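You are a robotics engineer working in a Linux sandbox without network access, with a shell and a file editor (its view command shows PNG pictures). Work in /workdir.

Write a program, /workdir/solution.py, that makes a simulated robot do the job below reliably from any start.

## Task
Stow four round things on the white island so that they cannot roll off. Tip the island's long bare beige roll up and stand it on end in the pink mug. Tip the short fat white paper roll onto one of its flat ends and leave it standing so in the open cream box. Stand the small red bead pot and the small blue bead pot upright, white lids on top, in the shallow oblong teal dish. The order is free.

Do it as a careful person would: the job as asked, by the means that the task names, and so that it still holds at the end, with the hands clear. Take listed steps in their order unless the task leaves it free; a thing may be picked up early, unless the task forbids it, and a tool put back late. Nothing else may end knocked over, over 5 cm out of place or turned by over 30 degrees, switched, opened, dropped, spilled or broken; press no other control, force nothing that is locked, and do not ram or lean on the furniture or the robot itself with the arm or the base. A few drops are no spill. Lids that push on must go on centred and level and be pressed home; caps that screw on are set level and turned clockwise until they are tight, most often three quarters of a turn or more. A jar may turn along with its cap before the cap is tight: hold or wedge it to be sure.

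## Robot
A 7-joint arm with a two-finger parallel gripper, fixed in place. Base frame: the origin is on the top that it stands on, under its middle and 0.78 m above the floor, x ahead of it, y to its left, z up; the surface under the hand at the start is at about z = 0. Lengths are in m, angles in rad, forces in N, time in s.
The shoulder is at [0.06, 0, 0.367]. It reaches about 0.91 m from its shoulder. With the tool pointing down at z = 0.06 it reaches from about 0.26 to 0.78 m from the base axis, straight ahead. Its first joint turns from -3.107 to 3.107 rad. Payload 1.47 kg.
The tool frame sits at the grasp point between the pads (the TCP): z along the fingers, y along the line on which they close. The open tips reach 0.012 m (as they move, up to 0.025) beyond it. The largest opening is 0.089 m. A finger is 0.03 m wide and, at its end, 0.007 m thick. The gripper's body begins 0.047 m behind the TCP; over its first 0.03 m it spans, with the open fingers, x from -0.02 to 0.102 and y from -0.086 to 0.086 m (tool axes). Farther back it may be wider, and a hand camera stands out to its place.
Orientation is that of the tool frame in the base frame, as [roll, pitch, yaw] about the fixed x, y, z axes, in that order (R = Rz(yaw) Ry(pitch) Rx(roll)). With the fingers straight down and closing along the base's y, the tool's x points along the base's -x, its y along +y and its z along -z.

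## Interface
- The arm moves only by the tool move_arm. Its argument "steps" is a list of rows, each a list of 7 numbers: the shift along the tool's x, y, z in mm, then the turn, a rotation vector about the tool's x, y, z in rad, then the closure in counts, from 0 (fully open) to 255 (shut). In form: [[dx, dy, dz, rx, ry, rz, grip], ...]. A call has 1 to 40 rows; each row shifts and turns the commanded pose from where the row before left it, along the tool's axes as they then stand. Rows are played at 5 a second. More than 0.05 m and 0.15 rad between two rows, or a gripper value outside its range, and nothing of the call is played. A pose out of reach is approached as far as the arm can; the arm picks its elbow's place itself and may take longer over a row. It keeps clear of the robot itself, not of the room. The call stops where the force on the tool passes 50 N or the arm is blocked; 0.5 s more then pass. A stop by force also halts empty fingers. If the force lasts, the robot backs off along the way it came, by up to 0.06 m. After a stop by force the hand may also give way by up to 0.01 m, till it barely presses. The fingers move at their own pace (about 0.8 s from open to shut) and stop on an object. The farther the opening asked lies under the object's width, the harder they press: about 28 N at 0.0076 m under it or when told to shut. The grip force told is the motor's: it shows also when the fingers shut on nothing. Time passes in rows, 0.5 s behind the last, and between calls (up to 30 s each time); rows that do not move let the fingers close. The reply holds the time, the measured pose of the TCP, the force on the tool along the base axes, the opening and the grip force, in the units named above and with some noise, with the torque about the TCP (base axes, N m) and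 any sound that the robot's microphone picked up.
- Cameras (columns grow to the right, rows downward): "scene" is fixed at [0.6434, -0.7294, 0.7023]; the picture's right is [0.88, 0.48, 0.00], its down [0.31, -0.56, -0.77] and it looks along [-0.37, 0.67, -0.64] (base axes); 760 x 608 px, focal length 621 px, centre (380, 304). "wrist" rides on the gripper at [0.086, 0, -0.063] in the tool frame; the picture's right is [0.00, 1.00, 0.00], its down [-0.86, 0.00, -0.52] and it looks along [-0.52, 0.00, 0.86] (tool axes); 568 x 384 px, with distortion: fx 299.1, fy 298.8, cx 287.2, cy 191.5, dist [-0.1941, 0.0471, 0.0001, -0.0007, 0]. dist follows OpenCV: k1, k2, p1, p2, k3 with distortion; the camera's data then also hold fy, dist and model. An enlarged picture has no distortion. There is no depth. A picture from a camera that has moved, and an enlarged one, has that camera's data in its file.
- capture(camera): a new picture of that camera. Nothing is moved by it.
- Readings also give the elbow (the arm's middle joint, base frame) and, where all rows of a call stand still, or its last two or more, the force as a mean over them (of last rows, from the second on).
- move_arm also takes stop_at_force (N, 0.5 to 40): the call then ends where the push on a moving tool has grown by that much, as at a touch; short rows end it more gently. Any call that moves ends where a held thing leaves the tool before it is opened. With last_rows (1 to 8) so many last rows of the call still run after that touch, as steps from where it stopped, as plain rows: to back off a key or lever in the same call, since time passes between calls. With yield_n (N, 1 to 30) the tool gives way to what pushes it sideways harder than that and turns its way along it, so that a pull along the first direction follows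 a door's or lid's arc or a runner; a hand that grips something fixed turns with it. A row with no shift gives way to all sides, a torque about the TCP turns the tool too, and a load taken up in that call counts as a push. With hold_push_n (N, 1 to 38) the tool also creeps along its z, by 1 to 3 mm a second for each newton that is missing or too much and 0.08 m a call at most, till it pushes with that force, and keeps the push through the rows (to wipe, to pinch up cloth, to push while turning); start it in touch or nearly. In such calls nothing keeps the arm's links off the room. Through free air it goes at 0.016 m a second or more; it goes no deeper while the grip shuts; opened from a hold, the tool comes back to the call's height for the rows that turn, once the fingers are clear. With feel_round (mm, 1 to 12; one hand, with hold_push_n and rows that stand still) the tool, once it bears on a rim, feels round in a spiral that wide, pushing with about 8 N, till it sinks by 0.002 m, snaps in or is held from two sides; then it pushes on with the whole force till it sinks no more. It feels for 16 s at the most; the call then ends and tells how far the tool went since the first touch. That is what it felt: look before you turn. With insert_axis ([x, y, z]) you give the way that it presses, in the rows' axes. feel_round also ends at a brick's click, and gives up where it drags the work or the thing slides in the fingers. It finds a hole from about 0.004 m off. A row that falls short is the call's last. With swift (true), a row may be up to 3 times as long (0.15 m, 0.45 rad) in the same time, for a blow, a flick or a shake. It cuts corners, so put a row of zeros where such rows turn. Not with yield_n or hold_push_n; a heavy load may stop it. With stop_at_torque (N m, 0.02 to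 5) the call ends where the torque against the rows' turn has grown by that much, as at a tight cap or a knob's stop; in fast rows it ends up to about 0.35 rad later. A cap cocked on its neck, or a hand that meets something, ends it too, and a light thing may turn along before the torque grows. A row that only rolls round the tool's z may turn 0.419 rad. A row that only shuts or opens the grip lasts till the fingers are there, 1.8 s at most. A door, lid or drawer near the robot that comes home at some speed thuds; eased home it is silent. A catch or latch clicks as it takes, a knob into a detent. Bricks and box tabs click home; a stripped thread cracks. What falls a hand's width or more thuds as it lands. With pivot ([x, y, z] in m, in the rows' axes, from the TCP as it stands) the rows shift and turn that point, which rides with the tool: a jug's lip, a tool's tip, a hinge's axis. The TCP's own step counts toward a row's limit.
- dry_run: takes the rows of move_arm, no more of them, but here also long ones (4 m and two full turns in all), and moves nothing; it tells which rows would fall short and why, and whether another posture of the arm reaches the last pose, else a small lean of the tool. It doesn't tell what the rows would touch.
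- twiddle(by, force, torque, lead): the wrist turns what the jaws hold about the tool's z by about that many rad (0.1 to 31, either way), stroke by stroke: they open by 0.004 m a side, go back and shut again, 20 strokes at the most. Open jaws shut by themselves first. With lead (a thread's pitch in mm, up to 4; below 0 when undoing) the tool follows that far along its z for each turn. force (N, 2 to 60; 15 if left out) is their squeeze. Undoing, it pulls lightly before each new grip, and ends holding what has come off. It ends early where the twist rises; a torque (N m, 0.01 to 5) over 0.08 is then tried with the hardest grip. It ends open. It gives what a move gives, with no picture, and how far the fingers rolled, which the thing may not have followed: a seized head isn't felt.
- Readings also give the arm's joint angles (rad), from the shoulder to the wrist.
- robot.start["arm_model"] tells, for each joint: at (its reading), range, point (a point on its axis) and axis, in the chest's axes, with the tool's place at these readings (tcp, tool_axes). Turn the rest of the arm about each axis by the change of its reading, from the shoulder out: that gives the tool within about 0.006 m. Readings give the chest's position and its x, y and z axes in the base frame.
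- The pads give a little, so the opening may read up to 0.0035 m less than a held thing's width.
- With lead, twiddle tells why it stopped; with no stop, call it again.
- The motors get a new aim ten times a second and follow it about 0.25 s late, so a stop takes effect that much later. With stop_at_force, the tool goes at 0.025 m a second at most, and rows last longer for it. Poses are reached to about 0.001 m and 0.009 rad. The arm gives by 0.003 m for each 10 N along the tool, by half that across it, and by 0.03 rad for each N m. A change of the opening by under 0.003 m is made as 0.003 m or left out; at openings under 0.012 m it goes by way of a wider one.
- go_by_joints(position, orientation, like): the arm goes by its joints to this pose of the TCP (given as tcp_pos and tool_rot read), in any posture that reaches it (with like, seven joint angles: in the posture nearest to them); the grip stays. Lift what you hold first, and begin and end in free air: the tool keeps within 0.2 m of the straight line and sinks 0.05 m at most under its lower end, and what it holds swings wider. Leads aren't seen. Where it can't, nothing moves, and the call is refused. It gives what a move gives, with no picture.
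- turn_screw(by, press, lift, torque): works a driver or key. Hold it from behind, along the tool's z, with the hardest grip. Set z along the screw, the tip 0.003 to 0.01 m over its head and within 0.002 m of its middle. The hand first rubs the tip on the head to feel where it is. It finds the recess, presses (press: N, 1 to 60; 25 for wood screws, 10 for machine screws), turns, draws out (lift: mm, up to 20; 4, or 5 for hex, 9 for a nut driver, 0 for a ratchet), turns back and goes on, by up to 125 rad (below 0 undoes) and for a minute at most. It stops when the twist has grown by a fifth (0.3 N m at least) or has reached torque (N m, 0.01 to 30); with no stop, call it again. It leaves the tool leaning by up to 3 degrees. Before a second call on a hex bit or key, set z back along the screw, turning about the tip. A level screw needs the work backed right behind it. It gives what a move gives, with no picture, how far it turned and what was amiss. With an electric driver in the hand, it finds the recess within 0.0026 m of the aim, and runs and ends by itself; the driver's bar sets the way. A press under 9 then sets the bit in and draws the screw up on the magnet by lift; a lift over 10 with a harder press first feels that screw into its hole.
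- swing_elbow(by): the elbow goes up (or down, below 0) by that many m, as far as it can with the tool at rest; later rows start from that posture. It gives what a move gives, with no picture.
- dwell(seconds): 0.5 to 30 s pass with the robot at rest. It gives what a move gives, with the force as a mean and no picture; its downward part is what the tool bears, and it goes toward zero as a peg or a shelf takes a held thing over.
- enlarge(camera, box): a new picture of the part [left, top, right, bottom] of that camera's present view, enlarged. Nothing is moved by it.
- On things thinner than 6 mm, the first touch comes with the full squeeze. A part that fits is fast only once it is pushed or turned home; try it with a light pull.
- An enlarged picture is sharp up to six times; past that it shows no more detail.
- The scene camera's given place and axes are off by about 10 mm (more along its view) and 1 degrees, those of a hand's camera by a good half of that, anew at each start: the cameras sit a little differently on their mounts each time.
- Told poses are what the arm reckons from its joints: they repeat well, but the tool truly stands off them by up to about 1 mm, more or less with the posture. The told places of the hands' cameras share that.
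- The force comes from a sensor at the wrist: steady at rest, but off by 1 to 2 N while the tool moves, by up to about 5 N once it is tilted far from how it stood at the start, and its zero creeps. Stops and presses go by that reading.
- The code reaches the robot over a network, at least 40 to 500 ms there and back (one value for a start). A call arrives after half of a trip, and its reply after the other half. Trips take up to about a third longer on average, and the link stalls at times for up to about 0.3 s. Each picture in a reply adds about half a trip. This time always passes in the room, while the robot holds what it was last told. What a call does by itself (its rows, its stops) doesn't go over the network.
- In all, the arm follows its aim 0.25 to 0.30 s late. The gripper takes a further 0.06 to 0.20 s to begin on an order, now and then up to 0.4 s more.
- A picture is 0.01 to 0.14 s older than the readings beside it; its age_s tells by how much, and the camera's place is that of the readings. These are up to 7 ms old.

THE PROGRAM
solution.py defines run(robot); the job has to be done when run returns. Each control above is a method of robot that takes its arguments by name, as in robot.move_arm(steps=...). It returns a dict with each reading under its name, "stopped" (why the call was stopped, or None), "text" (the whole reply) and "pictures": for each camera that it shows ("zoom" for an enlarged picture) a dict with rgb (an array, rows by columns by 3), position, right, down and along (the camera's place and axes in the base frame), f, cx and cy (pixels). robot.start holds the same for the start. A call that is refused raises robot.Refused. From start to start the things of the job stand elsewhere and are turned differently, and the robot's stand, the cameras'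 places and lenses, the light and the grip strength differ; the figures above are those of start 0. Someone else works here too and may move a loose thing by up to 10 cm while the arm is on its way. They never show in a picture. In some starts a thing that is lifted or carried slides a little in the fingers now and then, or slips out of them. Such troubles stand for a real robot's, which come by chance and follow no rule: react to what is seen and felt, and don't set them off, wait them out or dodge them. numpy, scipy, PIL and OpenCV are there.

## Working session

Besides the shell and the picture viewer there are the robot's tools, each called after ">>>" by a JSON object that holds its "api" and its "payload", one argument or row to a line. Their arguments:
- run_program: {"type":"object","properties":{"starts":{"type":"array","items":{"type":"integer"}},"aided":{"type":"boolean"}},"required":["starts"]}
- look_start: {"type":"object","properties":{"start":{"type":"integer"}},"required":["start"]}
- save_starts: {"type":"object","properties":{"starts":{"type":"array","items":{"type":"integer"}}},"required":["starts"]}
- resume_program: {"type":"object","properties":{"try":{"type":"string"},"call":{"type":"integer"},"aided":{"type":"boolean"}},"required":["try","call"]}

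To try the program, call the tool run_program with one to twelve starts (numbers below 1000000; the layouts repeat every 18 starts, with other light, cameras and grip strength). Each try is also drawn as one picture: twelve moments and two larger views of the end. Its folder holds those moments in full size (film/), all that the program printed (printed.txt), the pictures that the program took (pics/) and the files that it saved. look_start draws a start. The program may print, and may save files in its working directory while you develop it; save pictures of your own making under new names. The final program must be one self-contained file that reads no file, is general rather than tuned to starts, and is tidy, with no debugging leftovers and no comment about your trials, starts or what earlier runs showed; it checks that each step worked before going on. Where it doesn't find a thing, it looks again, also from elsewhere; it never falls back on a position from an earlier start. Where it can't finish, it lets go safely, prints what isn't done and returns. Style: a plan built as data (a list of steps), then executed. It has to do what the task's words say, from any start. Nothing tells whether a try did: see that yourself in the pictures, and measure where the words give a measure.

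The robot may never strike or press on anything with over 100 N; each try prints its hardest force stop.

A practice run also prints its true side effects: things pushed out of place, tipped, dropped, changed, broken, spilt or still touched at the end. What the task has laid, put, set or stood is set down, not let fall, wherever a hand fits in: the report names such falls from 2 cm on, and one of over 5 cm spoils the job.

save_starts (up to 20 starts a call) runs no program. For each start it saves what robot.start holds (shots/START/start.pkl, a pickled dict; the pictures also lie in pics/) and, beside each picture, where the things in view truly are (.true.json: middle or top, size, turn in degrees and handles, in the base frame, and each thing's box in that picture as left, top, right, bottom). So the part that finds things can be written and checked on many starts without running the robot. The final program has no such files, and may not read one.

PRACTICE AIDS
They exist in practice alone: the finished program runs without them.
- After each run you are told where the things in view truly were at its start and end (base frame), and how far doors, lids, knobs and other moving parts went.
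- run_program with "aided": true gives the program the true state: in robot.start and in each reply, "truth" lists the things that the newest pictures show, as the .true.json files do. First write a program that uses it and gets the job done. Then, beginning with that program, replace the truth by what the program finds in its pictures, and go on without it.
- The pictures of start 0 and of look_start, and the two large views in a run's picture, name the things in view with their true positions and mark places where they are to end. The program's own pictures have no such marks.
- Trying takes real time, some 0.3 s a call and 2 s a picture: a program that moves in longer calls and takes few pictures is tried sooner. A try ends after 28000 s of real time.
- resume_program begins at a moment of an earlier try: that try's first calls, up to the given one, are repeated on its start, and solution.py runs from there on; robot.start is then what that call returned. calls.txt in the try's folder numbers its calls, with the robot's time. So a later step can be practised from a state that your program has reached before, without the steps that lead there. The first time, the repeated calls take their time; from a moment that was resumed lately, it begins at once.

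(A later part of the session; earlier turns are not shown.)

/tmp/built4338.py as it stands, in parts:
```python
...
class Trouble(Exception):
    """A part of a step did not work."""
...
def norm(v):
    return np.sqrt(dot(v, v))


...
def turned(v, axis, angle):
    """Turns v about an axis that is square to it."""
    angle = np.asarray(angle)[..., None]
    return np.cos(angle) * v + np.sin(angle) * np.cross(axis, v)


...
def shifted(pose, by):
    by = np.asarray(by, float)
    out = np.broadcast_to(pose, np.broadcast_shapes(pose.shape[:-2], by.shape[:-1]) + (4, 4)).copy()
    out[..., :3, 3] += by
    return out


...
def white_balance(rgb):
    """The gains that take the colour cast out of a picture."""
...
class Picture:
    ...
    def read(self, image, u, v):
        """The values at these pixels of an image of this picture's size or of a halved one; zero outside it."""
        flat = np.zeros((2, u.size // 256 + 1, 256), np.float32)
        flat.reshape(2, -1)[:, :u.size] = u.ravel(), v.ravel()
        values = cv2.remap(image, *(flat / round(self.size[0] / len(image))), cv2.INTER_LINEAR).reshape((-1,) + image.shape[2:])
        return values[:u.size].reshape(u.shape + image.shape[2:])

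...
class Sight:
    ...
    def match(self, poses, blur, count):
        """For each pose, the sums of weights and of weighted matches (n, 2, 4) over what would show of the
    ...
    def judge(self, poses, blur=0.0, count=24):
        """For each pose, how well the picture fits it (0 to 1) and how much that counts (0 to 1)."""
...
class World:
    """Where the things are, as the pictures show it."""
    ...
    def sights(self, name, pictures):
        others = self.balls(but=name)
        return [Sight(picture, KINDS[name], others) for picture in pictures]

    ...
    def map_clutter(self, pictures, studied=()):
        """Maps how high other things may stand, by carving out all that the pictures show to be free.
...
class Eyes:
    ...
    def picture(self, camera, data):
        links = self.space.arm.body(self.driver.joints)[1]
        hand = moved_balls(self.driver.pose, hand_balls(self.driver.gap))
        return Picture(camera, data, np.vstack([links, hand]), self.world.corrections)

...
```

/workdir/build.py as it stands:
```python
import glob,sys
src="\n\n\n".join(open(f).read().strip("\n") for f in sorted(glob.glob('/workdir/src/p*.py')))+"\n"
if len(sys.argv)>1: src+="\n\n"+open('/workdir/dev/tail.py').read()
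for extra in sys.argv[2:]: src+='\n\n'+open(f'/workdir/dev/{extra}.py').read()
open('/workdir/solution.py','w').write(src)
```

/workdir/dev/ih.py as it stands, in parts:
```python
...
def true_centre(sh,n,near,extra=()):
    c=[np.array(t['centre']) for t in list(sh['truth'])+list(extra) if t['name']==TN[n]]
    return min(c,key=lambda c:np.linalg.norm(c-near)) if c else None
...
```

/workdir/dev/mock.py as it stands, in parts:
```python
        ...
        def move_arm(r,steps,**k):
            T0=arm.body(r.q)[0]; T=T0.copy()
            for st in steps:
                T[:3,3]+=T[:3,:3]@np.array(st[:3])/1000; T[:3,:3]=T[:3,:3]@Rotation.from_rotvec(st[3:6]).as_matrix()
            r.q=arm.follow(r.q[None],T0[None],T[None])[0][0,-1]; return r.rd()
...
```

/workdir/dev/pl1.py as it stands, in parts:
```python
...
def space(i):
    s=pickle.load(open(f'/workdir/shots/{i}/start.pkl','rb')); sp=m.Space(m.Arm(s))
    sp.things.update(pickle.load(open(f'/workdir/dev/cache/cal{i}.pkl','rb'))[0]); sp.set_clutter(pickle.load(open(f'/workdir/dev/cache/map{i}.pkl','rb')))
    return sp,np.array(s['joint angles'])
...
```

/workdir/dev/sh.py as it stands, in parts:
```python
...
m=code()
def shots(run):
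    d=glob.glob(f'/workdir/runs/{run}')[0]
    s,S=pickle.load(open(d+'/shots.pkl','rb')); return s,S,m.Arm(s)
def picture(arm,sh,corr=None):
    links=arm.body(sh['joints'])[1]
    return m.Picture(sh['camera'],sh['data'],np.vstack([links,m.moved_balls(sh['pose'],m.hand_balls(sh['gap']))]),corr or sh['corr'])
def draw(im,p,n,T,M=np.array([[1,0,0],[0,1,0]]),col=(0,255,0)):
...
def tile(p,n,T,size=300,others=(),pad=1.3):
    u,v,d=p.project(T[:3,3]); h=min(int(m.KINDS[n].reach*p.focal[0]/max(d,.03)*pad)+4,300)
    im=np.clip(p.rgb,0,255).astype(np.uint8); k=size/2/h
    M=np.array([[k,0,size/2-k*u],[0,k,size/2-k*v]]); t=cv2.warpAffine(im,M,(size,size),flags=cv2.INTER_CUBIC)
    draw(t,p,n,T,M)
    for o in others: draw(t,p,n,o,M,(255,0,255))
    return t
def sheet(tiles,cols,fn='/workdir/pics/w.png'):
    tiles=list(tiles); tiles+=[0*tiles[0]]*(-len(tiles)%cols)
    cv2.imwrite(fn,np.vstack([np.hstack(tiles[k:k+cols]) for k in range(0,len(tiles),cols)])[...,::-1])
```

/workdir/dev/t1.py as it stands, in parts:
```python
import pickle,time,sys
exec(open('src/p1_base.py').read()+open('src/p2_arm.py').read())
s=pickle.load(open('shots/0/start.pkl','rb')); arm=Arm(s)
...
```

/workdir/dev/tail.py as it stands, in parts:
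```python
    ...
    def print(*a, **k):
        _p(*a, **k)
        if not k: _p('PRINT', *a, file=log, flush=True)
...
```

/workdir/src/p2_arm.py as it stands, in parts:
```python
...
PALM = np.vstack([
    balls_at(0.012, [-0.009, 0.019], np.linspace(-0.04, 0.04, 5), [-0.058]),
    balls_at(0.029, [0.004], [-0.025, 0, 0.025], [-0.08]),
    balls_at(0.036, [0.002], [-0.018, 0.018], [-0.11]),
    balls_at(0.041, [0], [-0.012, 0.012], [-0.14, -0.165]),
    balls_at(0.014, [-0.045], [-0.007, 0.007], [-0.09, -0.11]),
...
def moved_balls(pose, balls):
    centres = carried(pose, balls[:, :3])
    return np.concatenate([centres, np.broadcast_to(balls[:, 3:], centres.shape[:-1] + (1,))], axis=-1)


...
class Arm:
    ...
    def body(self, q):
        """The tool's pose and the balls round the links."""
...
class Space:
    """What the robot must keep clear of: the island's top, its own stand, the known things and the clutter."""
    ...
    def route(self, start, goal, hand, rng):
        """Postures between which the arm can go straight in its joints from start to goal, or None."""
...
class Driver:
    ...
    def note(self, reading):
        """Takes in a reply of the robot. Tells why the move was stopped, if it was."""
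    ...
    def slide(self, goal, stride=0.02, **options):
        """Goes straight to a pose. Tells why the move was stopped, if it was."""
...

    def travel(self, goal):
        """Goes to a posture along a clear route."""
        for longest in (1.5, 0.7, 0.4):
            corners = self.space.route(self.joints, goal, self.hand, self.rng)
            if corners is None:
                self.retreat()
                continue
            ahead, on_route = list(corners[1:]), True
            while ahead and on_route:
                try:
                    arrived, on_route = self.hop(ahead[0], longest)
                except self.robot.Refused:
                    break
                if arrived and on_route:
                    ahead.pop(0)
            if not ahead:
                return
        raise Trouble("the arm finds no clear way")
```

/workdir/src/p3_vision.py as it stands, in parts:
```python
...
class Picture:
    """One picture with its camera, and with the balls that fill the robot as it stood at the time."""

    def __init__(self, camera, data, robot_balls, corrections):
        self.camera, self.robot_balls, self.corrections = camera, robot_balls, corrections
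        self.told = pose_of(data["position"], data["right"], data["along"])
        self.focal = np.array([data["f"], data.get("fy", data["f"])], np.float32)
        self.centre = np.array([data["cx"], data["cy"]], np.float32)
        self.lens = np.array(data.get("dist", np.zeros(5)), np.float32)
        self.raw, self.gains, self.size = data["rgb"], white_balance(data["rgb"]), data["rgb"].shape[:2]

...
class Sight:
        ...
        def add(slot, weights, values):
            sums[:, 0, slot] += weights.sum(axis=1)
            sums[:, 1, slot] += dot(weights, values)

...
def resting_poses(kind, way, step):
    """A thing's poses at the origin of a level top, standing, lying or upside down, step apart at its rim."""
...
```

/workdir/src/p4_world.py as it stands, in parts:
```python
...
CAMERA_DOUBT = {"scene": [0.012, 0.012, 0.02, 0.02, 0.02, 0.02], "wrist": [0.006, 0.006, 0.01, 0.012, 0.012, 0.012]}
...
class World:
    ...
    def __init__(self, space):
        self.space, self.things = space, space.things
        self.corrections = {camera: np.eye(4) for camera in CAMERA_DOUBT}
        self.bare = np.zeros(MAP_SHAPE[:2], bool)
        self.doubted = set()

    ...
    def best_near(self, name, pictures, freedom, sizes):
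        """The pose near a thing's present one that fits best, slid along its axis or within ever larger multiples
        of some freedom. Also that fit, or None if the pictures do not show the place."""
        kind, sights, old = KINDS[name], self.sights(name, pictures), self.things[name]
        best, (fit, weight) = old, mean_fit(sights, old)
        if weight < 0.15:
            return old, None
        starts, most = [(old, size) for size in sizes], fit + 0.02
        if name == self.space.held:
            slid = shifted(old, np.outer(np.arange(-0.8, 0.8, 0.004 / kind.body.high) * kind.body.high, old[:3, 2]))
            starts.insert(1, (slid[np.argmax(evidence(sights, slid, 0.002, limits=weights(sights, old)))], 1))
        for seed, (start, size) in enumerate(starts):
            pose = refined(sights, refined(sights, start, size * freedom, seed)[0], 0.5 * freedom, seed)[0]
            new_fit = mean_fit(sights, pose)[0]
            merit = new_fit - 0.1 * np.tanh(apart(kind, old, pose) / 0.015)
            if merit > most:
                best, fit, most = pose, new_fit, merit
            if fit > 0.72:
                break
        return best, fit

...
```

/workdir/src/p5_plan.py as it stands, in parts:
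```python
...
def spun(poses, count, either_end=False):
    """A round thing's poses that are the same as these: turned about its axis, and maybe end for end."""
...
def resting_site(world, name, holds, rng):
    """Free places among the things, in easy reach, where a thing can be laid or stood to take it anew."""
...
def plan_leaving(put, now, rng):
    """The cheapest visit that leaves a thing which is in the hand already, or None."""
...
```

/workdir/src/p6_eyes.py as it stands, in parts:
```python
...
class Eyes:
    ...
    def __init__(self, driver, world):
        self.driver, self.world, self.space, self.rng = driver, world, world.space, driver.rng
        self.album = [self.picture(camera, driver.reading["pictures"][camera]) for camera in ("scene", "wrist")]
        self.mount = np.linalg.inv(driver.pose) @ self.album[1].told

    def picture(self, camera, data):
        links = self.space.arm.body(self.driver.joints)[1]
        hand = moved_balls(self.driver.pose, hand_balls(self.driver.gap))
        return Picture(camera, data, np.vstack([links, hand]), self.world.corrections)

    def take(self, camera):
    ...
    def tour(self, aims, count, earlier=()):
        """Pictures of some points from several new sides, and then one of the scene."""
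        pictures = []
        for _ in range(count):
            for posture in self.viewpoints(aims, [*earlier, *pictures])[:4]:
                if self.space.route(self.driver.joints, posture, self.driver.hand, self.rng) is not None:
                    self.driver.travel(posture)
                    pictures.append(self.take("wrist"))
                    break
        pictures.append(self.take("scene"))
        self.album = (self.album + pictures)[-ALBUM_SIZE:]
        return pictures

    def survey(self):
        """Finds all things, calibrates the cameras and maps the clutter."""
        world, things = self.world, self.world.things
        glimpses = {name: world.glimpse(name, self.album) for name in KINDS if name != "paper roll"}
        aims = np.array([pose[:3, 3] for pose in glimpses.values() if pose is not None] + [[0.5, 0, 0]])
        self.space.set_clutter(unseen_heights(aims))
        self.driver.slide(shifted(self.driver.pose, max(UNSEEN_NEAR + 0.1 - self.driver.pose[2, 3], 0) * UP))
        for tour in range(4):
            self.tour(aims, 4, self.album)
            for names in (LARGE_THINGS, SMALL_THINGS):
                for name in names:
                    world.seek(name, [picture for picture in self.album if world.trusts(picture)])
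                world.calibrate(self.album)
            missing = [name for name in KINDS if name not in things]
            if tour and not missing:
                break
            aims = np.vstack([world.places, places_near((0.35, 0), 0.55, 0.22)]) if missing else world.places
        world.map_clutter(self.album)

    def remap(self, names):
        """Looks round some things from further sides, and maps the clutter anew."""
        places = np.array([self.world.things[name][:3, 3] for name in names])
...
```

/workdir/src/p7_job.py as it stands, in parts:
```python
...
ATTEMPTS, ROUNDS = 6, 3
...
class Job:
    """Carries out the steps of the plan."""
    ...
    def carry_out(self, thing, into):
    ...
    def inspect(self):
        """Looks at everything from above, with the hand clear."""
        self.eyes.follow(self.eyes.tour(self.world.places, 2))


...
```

>>> {"api": "resume_program", "payload": {
  "try": "016_start41",
  "call": 26
}}

```text
start 41: the program ran to its end; ended at 59 s after 0 calls; force stops 0; side effects: none; picture: runs/018_start41/film.png
truly, at the start (base frame, m): bracelet roll middle [0.656, -0.472, 0.021], turned -106.0 degrees; mug middle [0.353, -0.48, 0.048], turned 167.0 degrees; till roll middle [0.624, -0.271, 0.033], turned 18.0 degrees; small gift box middle [0.49, -0.187, 0.023], turned 142.0 degrees; sealed bead pot middle [0.723, -0.249, 0.032], turned -36.0 degrees; sorting dish middle [0.699, -0.007, 0.013], turned 177.0 degrees; sealed bead pot middle [0.774, -0.149, 0.032], turned 3.0 degrees; bangle middle [0.443, 0.026, 0.013], turned -153.0 degrees; bangle middle [0.377, -0.033, 0.013], turned 169.0 degrees; bangle middle [0.376, 0.088, 0.013], turned 117.0 degrees; bangle middle [0.318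, 0.026, 0.013], turned 110.0 degrees; bangle tray middle [0.41, 0.057, 0.013], turned -135.0 degrees; bangle middle [0.497, 0.085, 0.013], turned 173.0 degrees; bangle middle [0.438, 0.149, 0.013], turned 162.0 degrees; sunglasses middle [0.291, -0.218, 0.024], turned -123.0 degrees
truly, at the end (base frame, m): bracelet roll middle [0.656, -0.472, 0.021], turned -106.0 degrees; mug middle [0.353, -0.48, 0.048], turned 167.0 degrees; till roll middle [0.624, -0.271, 0.033], turned 18.0 degrees; small gift box middle [0.49, -0.187, 0.023], turned 142.0 degrees; sealed bead pot middle [0.723, -0.249, 0.032], turned -36.0 degrees; sorting dish middle [0.699, -0.007, 0.013], turned 177.0 degrees; sealed bead pot middle [0.774, -0.149, 0.032], turned 3.0 degrees; bangle middle [0.497, 0.085, 0.013], turned 173.0 degrees; bangle middle [0.438, 0.149, 0.013], turned 162.0 degrees; bangle middle [0.443, 0.026, 0.013], turned -153.0 degrees; bangle tray middle [0.41, 0.057, 0.013], turned -135.0 degrees; bangle middle [0.376, 0.088, 0.013], turned 117.0 degrees; bangle middle [0.377, -0.033, 0.013], turned 169.0 degrees
truly, parts that move: hat stretcher block slides from -22 (shut) to 0 (open) mm: 0 at the start, 0 to 0 on the way, 0 at the end
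[0.487, -0.026, -0.175, 1.826, -0.239, 1.358, -2.203] [0.5232, 0.0935, 0.4173] [-2.988, 0.171, 2.582] clock: 59.0
tcp_pos: [0.5232, 0.0935, 0.4173]
tool_rot: [-2.988, 0.171, 2.582]
contact_force: [0.0, -0.1, -0.2]
moment: [0.01, -0.01, 0.0]
finger_gap: 0.0888
grasp_force: 0.0
joint angles: [0.487, -0.026, -0.175, 1.826, -0.239, 1.358, -2.203]
elbow: [0.1031, 0.013, 0.6609]
chest position: [-0.0001, -0.0, 0.3669]
chest axes: [[1.0, 0.0, 0.0], [0.0, 1.0, 0.0], [0.0, 0.0, 1.0]]
```

```bash
cd /workdir && grep -n " 18[0-9].* s go_by\| 19[0-4].* s go_by" runs/014_start29/calls.txt; python3 - <<'EOF'
import sys; sys.path.insert(0,'/workdir/dev')
import subprocess; subprocess.run(['python3','build.py'])
from sh import *
s,S,arm=shots('014_start29')
print(arm.low,arm.high,arm.zero.round(2),arm.stretched)
for k in (44,46): print(S[k]['joints'], S[k]['clock'])
EOF
cat > solution.py <<'EOF'
def run(robot):
    print(robot.start["joint angles"], robot.start["tcp_pos"], robot.start["tool_rot"], robot.start["text"][-300:])
EOF
```

```text
103:103 181.6 s go_by_joints
104:104 183.3 s go_by_joints
105:105 187.0 s go_by_joints
106:106 188.9 s go_by_joints
107:107 190.0 s go_by_joints
108:108 191.5 s go_by_joints
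109:109 192.9 s go_by_joints
110:110 194.5 s go_by_joints
[-3.05433 -2.02458 -3.05433 -0.05236 -3.05433 -1.65806 -3.05433] [3.05433 2.05949 3.05433 3.15905 3.05433 3.10669 3.05433] [-1.57 -0.    0.   -0.   -0.    0.   -1.57] 0.39977711556505835
[-0.661  0.539  0.14   2.063 -1.183  0.255 -2.414] 175.8
[-2.009  1.101  1.196  2.445  0.948  0.3   -2.557] 195.7
```

>>> {"api": "resume_program", "payload": {
  "try": "014_start29",
  "call": 104
}}

```text
start 29: the program ran to its end; ended at 183 s after 0 calls; force stops 0; side effects: printer roll is still touched; picture: runs/019_start29/film.png
truly, at the start (base frame, m): bracelet roll middle [0.707, -0.555, 0.021], turned -97.0 degrees; mug middle [0.478, -0.357, 0.048], turned 156.0 degrees; till roll middle [0.595, -0.283, 0.033], turned 167.0 degrees; small gift box middle [0.496, -0.17, 0.023], turned -35.0 degrees; sealed bead pot middle [0.664, -0.193, 0.032], turned 15.0 degrees; sorting dish middle [0.624, -0.046, 0.013], turned 61.0 degrees; sealed bead pot middle [0.866, -0.014, 0.032], turned -113.0 degrees; bangle middle [0.413, 0.003, 0.013], turned 169.0 degrees; bangle middle [0.478, 0.061, 0.013], turned -153.0 degrees; bangle tray middle [0.445, 0.092, 0.013], turned -135.0 degrees; bangle middle [0.533, 0.12, 0.013], turned 173.0 degrees; bangle middle [0.353, 0.062, 0.013], turned 110.0 degrees; bangle middle [0.412, 0.123, 0.013], turned 117.0 degrees; bangle middle [0.474, 0.184, 0.013], turned 162.0 degrees; sunglasses middle [0.327, -0.182, 0.024], turned -123.0 degrees
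truly, at the end (base frame, m): bracelet roll middle [0.707, -0.555, 0.021], turned -97.0 degrees; mug middle [0.478, -0.357, 0.048], turned 156.0 degrees; till roll middle [0.702, -0.314, 0.224], turned 138.0 degrees; small gift box middle [0.496, -0.17, 0.023], turned -35.0 degrees; sealed bead pot middle [0.639, -0.012, 0.037], turned 33.0 degrees; sorting dish middle [0.624, -0.046, 0.013], turned 61.0 degrees; sealed bead pot middle [0.606, -0.083, 0.037], turned -85.0 degrees; silk neckerchief middle [0.867, -0.38, 0.0], its own corners [[0.787, -0.225, 0.001], [0.713, -0.452, 0.0], [0.942, -0.529, 0.001], [1.016, -0.302, 0.001]], 100% lying open; sunglasses middle [0.327, -0.182, 0.024], turned -123.0 degrees; bangle middle [0.413, 0.003, 0.013], turned 169.0 degrees
truly, parts that move: hat stretcher block slides from -22 (shut) to 0 (open) mm: 0 at the start, 0 to 0 on the way, 0 at the end; hat stretcher crank turns from 0 (shut) to 360 (open) degrees: 0 at the start, 0 to 0 on the way, 0 at the end
[-1.644, 1.52, 1.232, 1.831, -1.07, 0.035, -2.763] [0.6748, -0.3006, 0.2187] [2.025, 0.595, 2.042] ntact_force: [-0.3, 0.0, -0.8]
moment: [0.01, 0.07, -0.01]
finger_gap: 0.0649
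grasp_force: 26.2
joint angles: [-1.644, 1.52, 1.232, 1.831, -1.07, 0.035, -2.763]
elbow: [0.0878, -0.2959, 0.3649]
chest position: [-0.0001, -0.0001, 0.3671]
chest axes: [[1.0, 0.0, 0.0], [0.0, 1.0, 0.0], [0.0, 0.0, 1.0]]
```

>>> {"api": "resume_program", "payload": {
  "try": "014_start29",
  "call": 105
}}

```text
start 29: the program ran to its end; ended at 187 s after 0 calls; force stops 0; side effects: printer roll is still touched; picture: runs/020_start29/film.png
truly, at the start (base frame, m): bracelet roll middle [0.707, -0.555, 0.021], turned -97.0 degrees; mug middle [0.478, -0.357, 0.048], turned 156.0 degrees; till roll middle [0.595, -0.283, 0.033], turned 167.0 degrees; small gift box middle [0.496, -0.17, 0.023], turned -35.0 degrees; sealed bead pot middle [0.664, -0.193, 0.032], turned 15.0 degrees; sorting dish middle [0.624, -0.046, 0.013], turned 61.0 degrees; sealed bead pot middle [0.866, -0.014, 0.032], turned -113.0 degrees; bangle middle [0.413, 0.003, 0.013], turned 169.0 degrees; bangle middle [0.478, 0.061, 0.013], turned -153.0 degrees; bangle tray middle [0.445, 0.092, 0.013], turned -135.0 degrees; bangle middle [0.533, 0.12, 0.013], turned 173.0 degrees; bangle middle [0.353, 0.062, 0.013], turned 110.0 degrees; bangle middle [0.412, 0.123, 0.013], turned 117.0 degrees; bangle middle [0.474, 0.184, 0.013], turned 162.0 degrees; sunglasses middle [0.327, -0.182, 0.024], turned -123.0 degrees
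truly, at the end (base frame, m): bracelet roll middle [0.707, -0.555, 0.021], turned -97.0 degrees; mug middle [0.478, -0.357, 0.048], turned 156.0 degrees; till roll middle [0.626, -0.244, 0.356], turned 137.0 degrees; small gift box middle [0.496, -0.17, 0.023], turned -35.0 degrees; sealed bead pot middle [0.639, -0.012, 0.037], turned 33.0 degrees; sorting dish middle [0.624, -0.046, 0.013], turned 61.0 degrees; sealed bead pot middle [0.606, -0.083, 0.037], turned -85.0 degrees; sunglasses middle [0.327, -0.182, 0.024], turned -123.0 degrees
[-1.555, 1.243, 0.962, 1.798, -1.768, -0.888, -0.965] [0.5977, -0.2313, 0.3578] [1.381, -0.248, 2.019] tact_force: [0.0, -0.2, -0.8]
moment: [0.0, 0.08, 0.01]
finger_gap: 0.0649
grasp_force: 26.2
joint angles: [-1.555, 1.243, 0.962, 1.798, -1.768, -0.888, -0.965]
elbow: [0.1078, -0.2859, 0.4329]
chest position: [-0.0001, -0.0001, 0.3671]
chest axes: [[1.0, 0.0, 0.0], [0.0, 1.0, 0.0], [0.0, 0.0, 1.0]]
```

```bash
cd /workdir && python3 - <<'EOF'
def sub(f,a,b):
    s=open(f).read(); assert s.count(a)==1,(f,a,s.count(a)); open(f,'w').write(s.replace(a,b))
sub('src/p2_arm.py','''    def travel(self, goal):
        """Goes to a posture along a clear route."""
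        for longest in (1.5, 0.7, 0.4):
''','''    def stands_at(self, posture):
        """Whether links and hand are where a posture has them. Joints that are in line may read differently."""
        links, hand = self.arm.body(np.array([self.joints, posture]))[::-1]
        balls = np.concatenate([links, moved_balls(hand, PALM)], axis=1)
        return norm(balls[0] - balls[1]).max() < 0.025

    def travel(self, goal):
        if not self.reach(goal):
            raise Trouble("the arm finds no clear way")

    def reach(self, goal):
        """Goes to a posture along a clear route. Tells whether it got there."""
        for longest in (1.5, 1.0, 0.7, 0.5, 0.4):
''')
sub('src/p2_arm.py','''            if not ahead:
                return
        raise Trouble("the arm finds no clear way")
''','''            if not ahead or self.stands_at(goal):
                return True
        return False
''')
sub('src/p2_arm.py','''        links, hand = self.arm.body(np.array([self.joints, posture]))[::-1]
        balls = np.concatenate([links, moved_balls(hand, PALM)], axis=1)
''','''        tools, links = self.arm.body(np.array([self.joints, posture]))
        balls = np.concatenate([links, moved_balls(tools, PALM)], axis=1)
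''')
sub('src/p6_eyes.py','''                if self.space.route(self.driver.joints, posture, self.driver.hand, self.rng) is not None:
                    self.driver.travel(posture)
                    pictures''','''                route = self.space.route(self.driver.joints, posture, self.driver.hand, self.rng)
                if route is not None and self.driver.reach(posture):
                    pictures''')
sub('src/p6_eyes.py','''        self.mount = np.linalg.inv(driver.pose) @ self.album[1].told
''','''        self.mount = np.linalg.inv(driver.pose) @ self.album[1].told
        self.surveyed = False
''')
sub('src/p6_eyes.py','''        world.map_clutter(self.album)

''','''        world.map_clutter(self.album)
        self.surveyed = True

''')
s=open('src/p7_job.py').read()
i=s.index('def run(robot):')
s=s[:i]+'''def run(robot):
    job = Job(robot)
    for _ in range(ROUNDS):
        try:
            if not job.eyes.surveyed:
                job.eyes.survey()
            for step in job.undone:
                job.carry_out(**step)
            job.inspect()
        except job.mishaps as mishap:
            print(f"interrupted: {mishap}")
        if not job.undone:
            break
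    for step in job.undone:
        print(f"not done: the {step['thing']} does not stand in the {step['into']}")
'''
open('src/p7_job.py','w').write(s)
EOF
for r in 36 40 48; do echo == $r; grep -A2 "plan \|rests \|PRINT" runs/016_start$r/log.txt | grep "plan \|take cost\|leave \|rests \|PRINT" | grep -v "pic " | cut -c1-150; grep "best_near" runs/016_start$r/log.txt | awk '$0 ~ /d\[-?[0-9][0-9]|, -?[0-9][0-9]/' | cut -c1-160; done
```

```text
== 36
  50.7 cpu   36 plan red pot
      _bad_take cost 0.2 tcp [0.38, -0.131, 0.056] z[0.15, 0.09, -0.98] hold [-0.003, 0.0, 0.024] z[0.17, 0.0, -0.98]
      leave cost 0.3 tcp [0.293, -0.338, 0.06] z[0.17, -0.0, -0.98] hold [-0.003, 0.0, 0.024] z[0.17, 0.0, -0.98]
PRINT red pot: it has slipped out of the fingers
PRINT red pot: the arm finds no clear way
 123.1 cpu   43 plan red pot
      _bad_take cost 0.3 tcp [0.358, -0.139, 0.056] z[-0.15, -0.09, -0.98] hold [-0.003, 0.0, 0.024] z[0.17, 0.0, -0.98]
      leave cost 0.2 tcp [0.295, -0.338, 0.06] z[-0.17, 0.0, -0.98] hold [-0.003, 0.0, 0.024] z[0.17, 0.0, -0.98]
 157.1 cpu   47 rests red pot True dz 4.5
 164.0 cpu   50 plan blue pot
      _bad_take cost 0.1 tcp [0.22, -0.245, 0.056] z[-0.17, 0.05, -0.98] hold [-0.003, 0.0, 0.024] z[0.17, 0.0, -0.98]
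      leave cost 0.1 tcp [0.374, -0.331, 0.06] z[-0.17, 0.0, -0.98] hold [-0.003, 0.0, 0.024] z[0.17, 0.0, -0.98]
PRINT blue pot: it has slipped out of the fingers
 209.2 cpu   58 plan blue pot
      _bad_take cost 1.5 tcp [0.247, -0.258, 0.062] z[0.0, 0.0, -1.0] hold [0.0, 0.0, 0.03] z[-0.0, 0.0, -1.0]
      leave cost 0.3 tcp [0.373, -0.331, 0.066] z[0.0, -0.0, -1.0] hold [0.0, 0.0, 0.03] z[-0.0, 0.0, -1.0]
 246.2 cpu   62 rests blue pot True dz 1.6
 253.1 cpu   64 plan paper roll
      _bad_take cost 0.5 tcp [0.604, -0.03, 0.042] z[0.15, 0.55, -0.82] hold [0.023, 0.0, 0.024] z[-0.87, 0.0, -0.5]
      leave cost 0.9 tcp [0.518, -0.145, 0.075] z[-0.61, -0.61, -0.5] hold [0.023, 0.0, 0.024] z[-0.87, 0.0, -0.5]
PRINT paper roll: it has slipped out of the fingers
 301.1 cpu   69 plan paper roll
      _bad_take cost 0.9 tcp [0.617, 0.04, 0.043] z[-0.4, -0.3, -0.86] hold [0.023, 0.0, 0.024] z[-0.87, 0.0, -0.5]
      leave cost 0.9 tcp [0.518, -0.145, 0.075] z[-0.61, -0.61, -0.5] hold [0.023, 0.0, 0.024] z[-0.87, 0.0, -0.5]
 342.9 cpu   73 rests paper roll True dz 2.7
 349.4 cpu   75 plan long roll
      _bad_take cost 0.3 tcp [0.273, 0.307, 0.036] z[0.0, -0.0, -1.0] hold [-0.005, 0.0, 0.015] z[-1.0, 0.0, 0.0]
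      leave cost 0.1 tcp [0.481, 0.019, 0.137] z[0.0, -1.0, 0.0] hold [-0.005, 0.0, 0.015] z[-1.0, 0.0, 0.0]
 391.3 cpu   79 rests long roll True dz -3.1
PRINT end 406 s, cpu 81 pics 95 MB 461
 144.9 cpu   45 best_near red pot d[1, 1, -12] a1.4 fit 0.30 w0.7 -> 0.6840505844135181 [0.358, -0.14, 0.102] z[0.02, 0.01, 1.0]
 349.4 cpu   73 best_near paper roll d[-14, -8, 3] a0.7 fit 0.02 w1.0 -> 0.3481006452413701 [0.497, -0.161, 0.046] z[-0.01, -0.0, 1.0]
== 40
  54.2 cpu   35 plan red pot
      _bad_take cost 0.3 tcp [0.282, -0.084, 0.056] z[-0.34, -0.06, -0.94] hold [0.006, 0.0, 0.023] z[-0.34, 0.0, -0.94]
      leave cost 0.3 tcp [0.358, 0.036, 0.06] z[-0.24, -0.24, -0.94] hold [0.006, 0.0, 0.023] z[-0.34, 0.0, -0.94]
PRINT red pot: it has slipped out of the fingers
 129.0 cpu   42 plan red pot
      _bad_take cost 0.4 tcp [0.291, -0.084, 0.056] z[-0.22, 0.26, -0.94] hold [0.006, 0.0, 0.023] z[-0.34, 0.0, -0.94]
      leave cost 0.4 tcp [0.359, 0.035, 0.06] z[-0.33, -0.09, -0.94] hold [0.006, 0.0, 0.023] z[-0.34, 0.0, -0.94]
 170.9 cpu   45 rests red pot True dz 1.1
 178.3 cpu   48 plan blue pot
      _bad_take cost 0.1 tcp [0.374, -0.138, 0.056] z[-0.17, 0.04, -0.98] hold [0.003, 0.0, 0.024] z[-0.17, 0.0, -0.98]
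      leave cost 0.1 tcp [0.433, 0.063, 0.06] z[-0.17, -0.04, -0.98] hold [0.003, 0.0, 0.024] z[-0.17, 0.0, -0.98]
PRINT blue pot: it has slipped out of the fingers
 229.8 cpu   55 plan blue pot
      _bad_take cost 0.2 tcp [0.402, -0.154, 0.055] z[-0.48, -0.15, -0.87] hold [0.01, 0.0, 0.022] z[-0.5, 0.0, -0.87]
      leave cost 0.3 tcp [0.434, 0.065, 0.059] z[-0.35, -0.35, -0.87] hold [0.01, 0.0, 0.022] z[-0.5, 0.0, -0.87]
 271.1 cpu   59 rests blue pot True dz 1.0
 279.0 cpu   61 plan paper roll
      _bad_take cost 0.2 tcp [0.356, 0.348, 0.039] z[-0.15, 0.48, -0.87] hold [0.023, 0.0, 0.02] z[-0.87, 0.0, -0.5]
      leave cost 0.6 tcp [0.417, 0.235, 0.073] z[0.43, -0.75, -0.5] hold [0.023, 0.0, 0.02] z[-0.87, 0.0, -0.5]
PRINT paper roll: it has slipped out of the fingers
 332.1 cpu   67 plan paper roll
      _bad_take cost 0.2 tcp [0.358, 0.343, 0.039] z[-0.24, 0.45, -0.86] hold [0.023, 0.0, 0.02] z[-0.87, 0.0, -0.5]
      leave cost 0.9 tcp [0.417, 0.235, 0.073] z[0.43, -0.75, -0.5] hold [0.023, 0.0, 0.02] z[-0.87, 0.0, -0.5]
 375.4 cpu   71 rests paper roll True dz 3.3
 383.0 cpu   73 plan long roll
      _bad_take cost 0.2 tcp [0.025, 0.41, 0.035] z[-0.13, 0.12, -0.98] hold [-0.005, 0.0, 0.014] z[-0.98, 0.0, -0.17]
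      leave cost 0.1 tcp [0.418, 0.523, 0.14] z[0.98, -0.0, -0.17] hold [-0.005, 0.0, 0.014] z[-0.98, 0.0, -0.17]
 428.5 cpu   76 rests long roll True dz 2.4
PRINT end 449 s, cpu 78 pics 92 MB 435
== 48
  41.6 cpu   36 plan red pot
      _bad_take cost 0.2 tcp [0.5, -0.403, 0.056] z[-0.17, -0.03, -0.98] hold [0.003, 0.0, 0.024] z[-0.17, 0.0, -0.98]
      leave cost 0.3 tcp [0.614, 0.004, 0.06] z[-0.12, -0.12, -0.98] hold [0.003, 0.0, 0.024] z[-0.17, 0.0, -0.98]
PRINT red pot: it has slipped out of the fingers
  97.1 cpu   44 plan red pot
      _bad_take cost 0.2 tcp [0.527, -0.396, 0.055] z[0.17, -0.01, -0.99] hold [0.003, 0.0, 0.024] z[-0.17, 0.0, -0.98]
      leave cost 0.2 tcp [0.613, 0.003, 0.06] z[0.09, 0.15, -0.98] hold [0.003, 0.0, 0.024] z[-0.17, 0.0, -0.98]
 133.8 cpu   49 rests red pot True dz -1.1
 140.4 cpu   51 plan blue pot
      _bad_take cost 0.1 tcp [0.712, -0.129, 0.056] z[0.26, 0.22, -0.94] hold [0.006, 0.0, 0.023] z[-0.34, 0.0, -0.94]
      leave cost 0.1 tcp [0.666, 0.06, 0.06] z[0.17, 0.3, -0.94] hold [0.006, 0.0, 0.023] z[-0.34, 0.0, -0.94]
PRINT blue pot: it has slipped out of the fingers
PRINT blue pot: the arm finds no clear way
 195.0 cpu   58 plan blue pot
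      _bad_take cost 0.2 tcp [0.701, -0.138, 0.056] z[0.13, 0.32, -0.94] hold [0.006, 0.0, 0.023] z[-0.34, 0.0, -0.94]
      leave cost 0.2 tcp [0.667, 0.06, 0.06] z[0.09, 0.33, -0.94] hold [0.006, 0.0, 0.023] z[-0.34, 0.0, -0.94]
 225.4 cpu   62 rests blue pot True dz -1.1
 232.2 cpu   64 plan paper roll
      _bad_take cost 0.5 tcp [0.608, -0.31, 0.039] z[0.05, 0.51, -0.86] hold [0.023, 0.0, 0.02] z[-0.87, 0.0, -0.5]
      leave cost 0.6 tcp [0.501, -0.212, 0.073] z[0.22, 0.84, -0.5] hold [0.023, 0.0, 0.02] z[-0.87, 0.0, -0.5]
PRINT paper roll: it has slipped out of the fingers
 275.4 cpu   72 plan paper roll
      _bad_take cost 0.3 tcp [0.603, -0.319, 0.04] z[0.23, 0.61, -0.76] hold [0.021, 0.0, 0.028] z[-0.77, 0.0, -0.64]
      leave cost 0.5 tcp [0.51, -0.202, 0.077] z[-0.66, -0.38, -0.64] hold [0.021, 0.0, 0.028] z[-0.77, 0.0, -0.64]
 313.7 cpu   76 rests paper roll True dz -2.1
 320.7 cpu   78 plan long roll
      _bad_take cost 0.3 tcp [0.59, -0.491, 0.035] z[0.01, -0.17, -0.98] hold [0.026, 0.0, 0.019] z[-0.98, 0.0, -0.17]
      leave cost 0.1 tcp [0.354, -0.436, 0.171] z[-0.85, -0.49, -0.17] hold [0.026, 0.0, 0.019] z[-0.98, 0.0, -0.17]
 358.9 cpu   82 rests long roll True dz -0.7
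PRINT end 371 s, cpu 84 pics 96 MB 438
 313.7 cpu   76 best_near paper roll d[22, 13, -3] a2.7 fit 0.04 w0.2 -> 0.22721563320926746 [0.525, -0.194, 0.04] z[-0.04, -0.02, 1.0]
 320.7 cpu   77 best_near paper roll d[-17, -7, 4] a1.4 fit 0.01 w1.3 -> 0.4073659911820672 [0.506, -0.202, 0.044] z[-0.06, -0.03, 1.0]
```

```bash
cd /workdir && python3 build.py dev && grep -n "pic \|best_near paper\|recheck paper" runs/016_start48/log.txt | sed -n '/ 2[89][0-9]\.\| 3[0-2][0-9]\./p' | cut -c1-170 | tail -22; grep "pic \|best_near paper\|recheck paper" runs/016_start36/log.txt | sed -n '/^ 3[2-9][0-9]\.\|^ 4/p' | cut -c1-170 | head -14; cat dev/v1.py
```

```text
257: 283.8 cpu   72    pic 69 scene ['take']
258: 283.8 cpu   72    pic 70 wrist ['take']
260: 283.8 cpu   72 recheck paper roll True d[0, 0, 0] a0.7 fit 0.62 w2.0 -> fit 0.65 w2.0
263: 289.6 cpu   72    pic 71 scene ['take']
264: 289.6 cpu   72    pic 72 wrist ['take']
271: 296.7 cpu   73    pic 73 scene ['leave']
272: 296.7 cpu   73    pic 74 wrist ['leave']
273: 296.7 cpu   74 best_near paper roll d[1, 4, 3] a0.1 fit 0.40 w1.5 -> 0.5505472280099268 [0.613, -0.282, 0.116] z[-0.26, -0.97, -0.01]
277: 303.1 cpu   74    pic 75 scene ['leave']
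278: 303.1 cpu   74    pic 76 wrist ['leave']
279: 303.1 cpu   75 best_near paper roll d[1, 0, 0] a2.3 fit 0.32 w0.8 -> 0.5360137180543473 [0.504, -0.206, 0.129] z[-0.04, -0.02, 1.0]
285: 313.7 cpu   75    pic 77 scene ['rests', 'leave']
286: 313.7 cpu   75    pic 78 wrist ['rests', 'leave']
287: 313.7 cpu   76 best_near paper roll d[22, 13, -3] a2.7 fit 0.04 w0.2 -> 0.22721563320926746 [0.525, -0.194, 0.04] z[-0.04, -0.02, 1.0]
293: 320.7 cpu   76    pic 79 scene ['leave']
294: 320.7 cpu   76    pic 80 wrist ['leave']
295: 320.7 cpu   77 best_near paper roll d[-17, -7, 4] a1.4 fit 0.01 w1.3 -> 0.4073659911820672 [0.506, -0.202, 0.044] z[-0.06, -0.03, 1.0]
305: 328.7 cpu   79    pic 81 scene ['take']
306: 328.7 cpu   79    pic 82 wrist ['take']
309: 328.7 cpu   79 recheck paper roll True d[-3, -5, -4] a3.9 fit 0.46 w0.7 -> fit 0.68 w0.8
 326.5 cpu   70    pic 72 scene ['leave']
 326.5 cpu   70    pic 73 wrist ['leave']
 326.5 cpu   71 best_near paper roll d[-2, -1, -4] a0.6 fit 0.23 w0.8 -> 0.5417617248060846 [0.594, 0.015, 0.108] z[0.68, 0.73, 0.01]
 334.0 cpu   71    pic 74 scene ['leave']
 334.0 cpu   71    pic 75 wrist ['leave']
 334.0 cpu   72 best_near paper roll d[1, 1, -1] a2.2 fit 0.17 w0.7 -> 0.4868860803739591 [0.511, -0.152, 0.128] z[-0.03, -0.02, 1.0]
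 342.9 cpu   72    pic 76 scene ['rests', 'leave']
 342.9 cpu   72    pic 77 wrist ['rests', 'leave']
 342.9 cpu   72 best_near paper roll d[0, 0, 0] a0.0 fit 0.00 w0.1 -> None [0.511, -0.153, 0.043] z[0.0, 0.0, 1.0]
 349.4 cpu   73    pic 78 scene ['leave']
 349.4 cpu   73    pic 79 wrist ['leave']
 349.4 cpu   73 best_near paper roll d[-14, -8, 3] a0.7 fit 0.02 w1.0 -> 0.3481006452413701 [0.497, -0.161, 0.046] z[-0.01, -0.0, 1.0]
 358.1 cpu   75    pic 80 scene ['take']
 358.1 cpu   75    pic 81 wrist ['take']
from sh import *
s,S,arm=shots(sys.argv[1]); n=sys.argv[2]; tiles=[]
for k in map(int,sys.argv[3:]):
    x=S[k]; p=picture(arm,x); tr=truths([x['truth'] or []])[0].get(n)
    t=[ (q['centre'],q.get('yaw')) for q in x['truth'] or [] if q['name']=={'long roll':'bracelet roll','paper roll':'till roll'}.get(n,'sealed bead pot')]
    print(k,x['camera'],x['clock'],x['things'][n][:3,3].round(3),t)
    im=np.clip(p.rgb,0,255).astype(np.uint8); draw(im,p,n,x['things'][n]); tiles.append(cv2.resize(im,(480,384) if x['camera']=='scene' else (568,384)))
tiles=[np.pad(t,((0,0),(0,568-t.shape[1]),(0,0))) for t in tiles]
sheet(tiles,2)
```

```bash
cd /workdir/dev && cat > v2.py <<'EOF'
from ih import *
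# tiles around the thing at its true place (upright or believed axis): run:name:pic ...
tiles=[]
for a in sys.argv[1:]:
    run,n,ks=a.split(':'); s,S,arm=shots(run); n={'paper':'paper roll','long':'long roll','red':'red pot','blue':'blue pot'}[n]
    for k in map(int,ks.split(',')):
        x=S[k]; p=picture(arm,x); T=x['things'][n]
        c=true_centre(x,n,T[:3,3],(S[k-1].get('truth') or [])+(S[min(k+1,len(S)-1)].get('truth') or []))
        if c is not None: T=m.shifted(T,c-T[:3,3])
        w=m.World(m.Space(arm)); w.things.update(x['things']); si=w.sights(n,[p])[0]
        sums,share=si.match(T[None],0,24)
        print(run,k,x['camera'],c,'judge',np.round(si.judge(T[None]),2).ravel(),'edge/own/other/sur',(sums[0,1]/(sums[0,0]+1e-6)).round(2),share.round(2))
        tiles.append(tile(p,n,T,size=300))
sheet(tiles,4)
EOF
python3 v2.py 016_start48:paper:77,78,79,80 016_start36:paper:75,77,78,79
```

```text
016_start48 77 scene [ 0.501 -0.207  0.044] judge [0.53 0.01] edge/own/other/sur [0.36 0.97 0.87 0.6 ] [0.17]
016_start48 78 wrist [ 0.501 -0.207  0.044] judge [0.01 0.16] edge/own/other/sur [0.08 0.04 0.   0.95] [0.4]
016_start48 79 scene [ 0.501 -0.207  0.044] judge [0.32 0.26] edge/own/other/sur [0.26 0.87 0.69 0.8 ] [0.58]
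016_start48 80 wrist [ 0.501 -0.207  0.044] judge [0.32 0.51] edge/own/other/sur [0.21 0.88 0.   0.77] [0.71]
016_start36 75 wrist [ 0.512 -0.153  0.128] judge [0.21 0.79] edge/own/other/sur [0.11 0.99 0.   0.37] [0.89]
016_start36 77 wrist [ 0.512 -0.153  0.044] judge [0.03 0.07] edge/own/other/sur [0.01 0.42 0.   0.95] [0.27]
016_start36 78 scene [ 0.512 -0.153  0.044] judge [0. 0.] edge/own/other/sur [0. 0. 0. 0.] [0.]
016_start36 79 wrist [ 0.512 -0.153  0.044] judge [0.12 0.31] edge/own/other/sur [0.07 0.83 0.   0.52] [0.56]
```

View /workdir/pics/w.png

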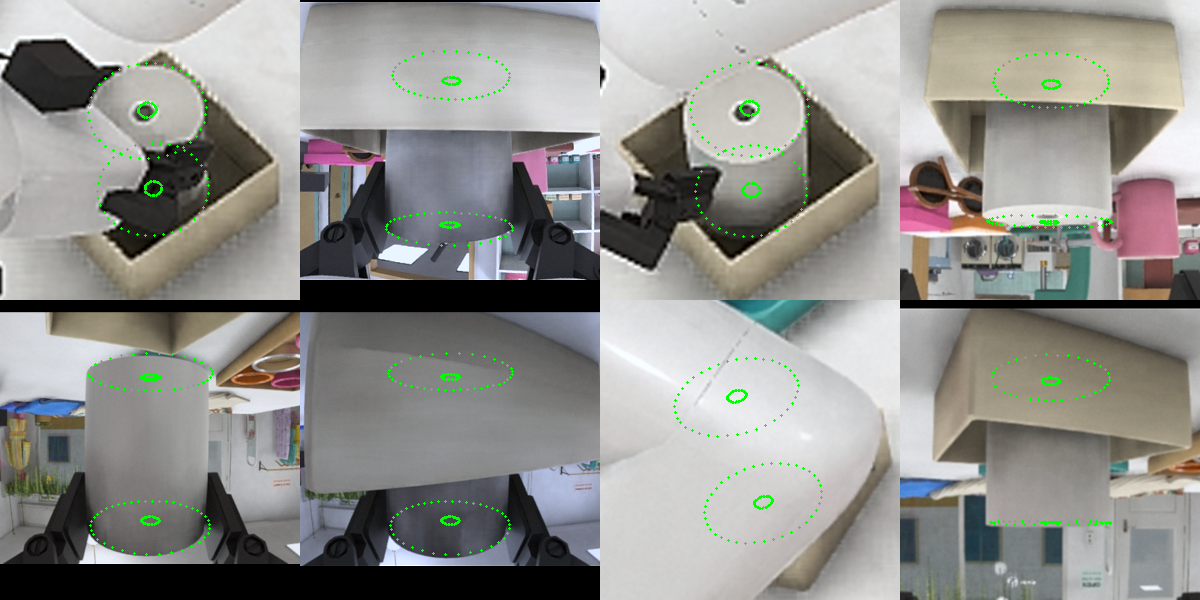

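```bash
cd /workdir/dev && cat > wb.py <<'EOF'
from sh import *
for run in sys.argv[1:]:
    s,S,arm=shots(run)
    for cam in('scene','wrist'):
        g=np.array([np.log(m.white_balance(x['data']['rgb'])) for x in S if x['camera']==cam]); g=g[:,[0,2]]-g[:,1:2]
        first=np.log(m.white_balance(s['pictures'][cam]['rgb'])); first=first[[0,2]]-first[1]
        med=np.median(g[:8],0); d=np.abs(g-med).max(1)
        print(run,cam,'first',first.round(3),'med',med.round(3),'dev',np.percentile(d,[50,90]).round(3),np.sort(d)[-4:].round(2))
EOF
python3 wb.py 016_start48 016_start36 016_start40 015_start16 015_start17 015_start25 014_start8 014_start21
```

```text
016_start48 scene first [-0.035  0.037] med [-0.035  0.036] dev [0. 0.] [0. 0. 0. 0.]
016_start48 wrist first [-0.002  0.022] med [0.007 0.019] dev [0.005 0.014] [0.02 0.02 0.02 0.15]
016_start36 scene first [-0.022  0.03 ] med [-0.023  0.03 ] dev [0.001 0.001] [0. 0. 0. 0.]
016_start36 wrist first [-0.026  0.032] med [-0.023  0.029] dev [0.003 0.009] [0.01 0.02 0.02 0.16]
016_start40 scene first [-0.005  0.044] med [-0.006  0.044] dev [0.    0.001] [0. 0. 0. 0.]
016_start40 wrist first [-0.013  0.044] med [-0.012  0.044] dev [0.002 0.007] [0.03 0.03 0.03 0.17]
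015_start16 scene first [0.032 0.011] med [0.032 0.011] dev [0.    0.001] [0. 0. 0. 0.]
015_start16 wrist first [0.014 0.009] med [0.014 0.005] dev [0.006 0.022] [0.02 0.03 0.03 0.03]
015_start17 scene first [ 0.004 -0.023] med [ 0.004 -0.023] dev [0.    0.001] [0. 0. 0. 0.]
015_start17 wrist first [-0.032  0.044] med [-0.027  0.049] dev [0.003 0.007] [0.01 0.01 0.01 0.01]
015_start25 scene first [0.033 0.007] med [0.033 0.006] dev [0.    0.001] [0. 0. 0. 0.]
015_start25 wrist first [0.046 0.005] med [0.049 0.002] dev [0.004 0.019] [0.02 0.02 0.02 0.02]
014_start8 scene first [-0.063  0.089] med [-0.061  0.087] dev [0.001 0.007] [0.01 0.01 0.01 0.01]
014_start8 wrist first [-0.019  0.072] med [-0.018  0.07 ] dev [0.007 0.013] [0.01 0.02 0.02 0.02]
014_start21 scene first [0.024 0.034] med [0.024 0.035] dev [0. 0.] [0. 0. 0. 0.]
014_start21 wrist first [-0.022  0.074] med [-0.021  0.074] dev [0.003 0.007] [0.01 0.01 0.02 0.02]
```

```bash
cd /workdir && python3 - <<'EOF'
def sub(f,a,b):
    s=open(f).read(); assert s.count(a)==1,(f,a,s.count(a)); open(f,'w').write(s.replace(a,b))
sub('src/p6_eyes.py','''        self.album = [self.picture(camera''','''        self.gains = {camera: [] for camera in CAMERA_DOUBT}
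        self.album = [self.picture(camera''')
sub('src/p6_eyes.py','''        return Picture(camera, data, np.vstack([links, hand]), self.world.corrections)
''','''        self.gains[camera].append(white_balance(data["rgb"]))
        usual = np.median(self.gains[camera], axis=0)
        gains = np.clip(self.gains[camera][-1], 0.98 * usual, 1.02 * usual)
        return Picture(camera, data, gains, np.vstack([links, hand]), self.world.corrections)
''')
sub('src/p3_vision.py','''def __init__(self, camera, data, robot_balls, corrections):''','''def __init__(self, camera, data, gains, robot_balls, corrections):''')
sub('src/p3_vision.py','''data["rgb"], white_balance(data["rgb"]), data''','''data["rgb"], gains, data''')
sub('src/p4_world.py','''for size in sizes], fit + 0.02
''','''for size in sizes], max(fit + 0.02, 0.2)
''')
sub('dev/sh.py',"sh['data'],np.vstack","sh['data'],m.white_balance(sh['data']['rgb']),np.vstack")
EOF
grep -n "Picture(" dev/*.py | cut -c1-120
cat > dev/drop.py <<'EOF'
# practice only: lays the pots down on their sides, and moves what is believed of the containers
_take = Job.take; _done = set()
def _bad_take(self, name, visit):
    _take(self, name, visit)
    if name in _done: return
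    _done.add(name)
    into = [s['into'] for s in PLAN if s['thing'] == name][0]
    if 'pot' not in name:
        a = self.rng.uniform(0, 6.28); self.things[into] = shifted(self.things[into], self.rng.uniform(0.03, 0.1) * turned(EAST, UP, a))
        return
    d = self.driver
    put = resting_site(self.world, name, d.hold[None], self.rng)
    spot = put.poses[0][:3, 3] * [1, 1, 0]
    poses = spun(shifted(resting_poses(KINDS[name], 'lying', 0.01), spot + 0.035 * UP), 2)
    v = plan_leaving(Put(self.space, name, d.hold[None], poses, 0, 0.06), d.joints, self.rng)
    if v is None: print('cannot lay it'); return
    d.travel(v.raised); d.slide(v.tool, 0.008, stop_at_force=5)
    d.robot.move_arm(steps=[[0, 0, 0, 0, 0, 0, 0]])
    d.robot.move_arm(steps=[[0, 0, -20, 0, 0, 0, 0]] * 4)
    d.closure = 255
    d.note(d.robot.move_arm(steps=[[0, 0, 0, 0, 0, 0, 255]]))
Job.take = _bad_take
EOF
sed -i 's/^    if name in _done: return/    if name in _done: return/' dev/drop.py
python3 build.py dev drop
```

```text
dev/sh.py:10:    return m.Picture(sh['camera'],sh['data'],m.white_balance(sh['data']['rgb']),np.vstack([links,m.moved_ba
dev/st1.py:7:        tool,links=arm.body(np.array(q)); P.append(m.Picture(c,p,np.vstack([links,m.moved_balls(tool,m.hand
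dev/sv.py:8:        tool,links=arm.body(np.array(q)); P.append(m.Picture(c,p,np.vstack([links,m.moved_balls(tool,m.hand_
dev/v7.py:10:        P.append(m.Picture(c,p,np.vstack([links,m.moved_balls(tool,m.hand_balls(m.OPEN_GAP))]),corr))
```

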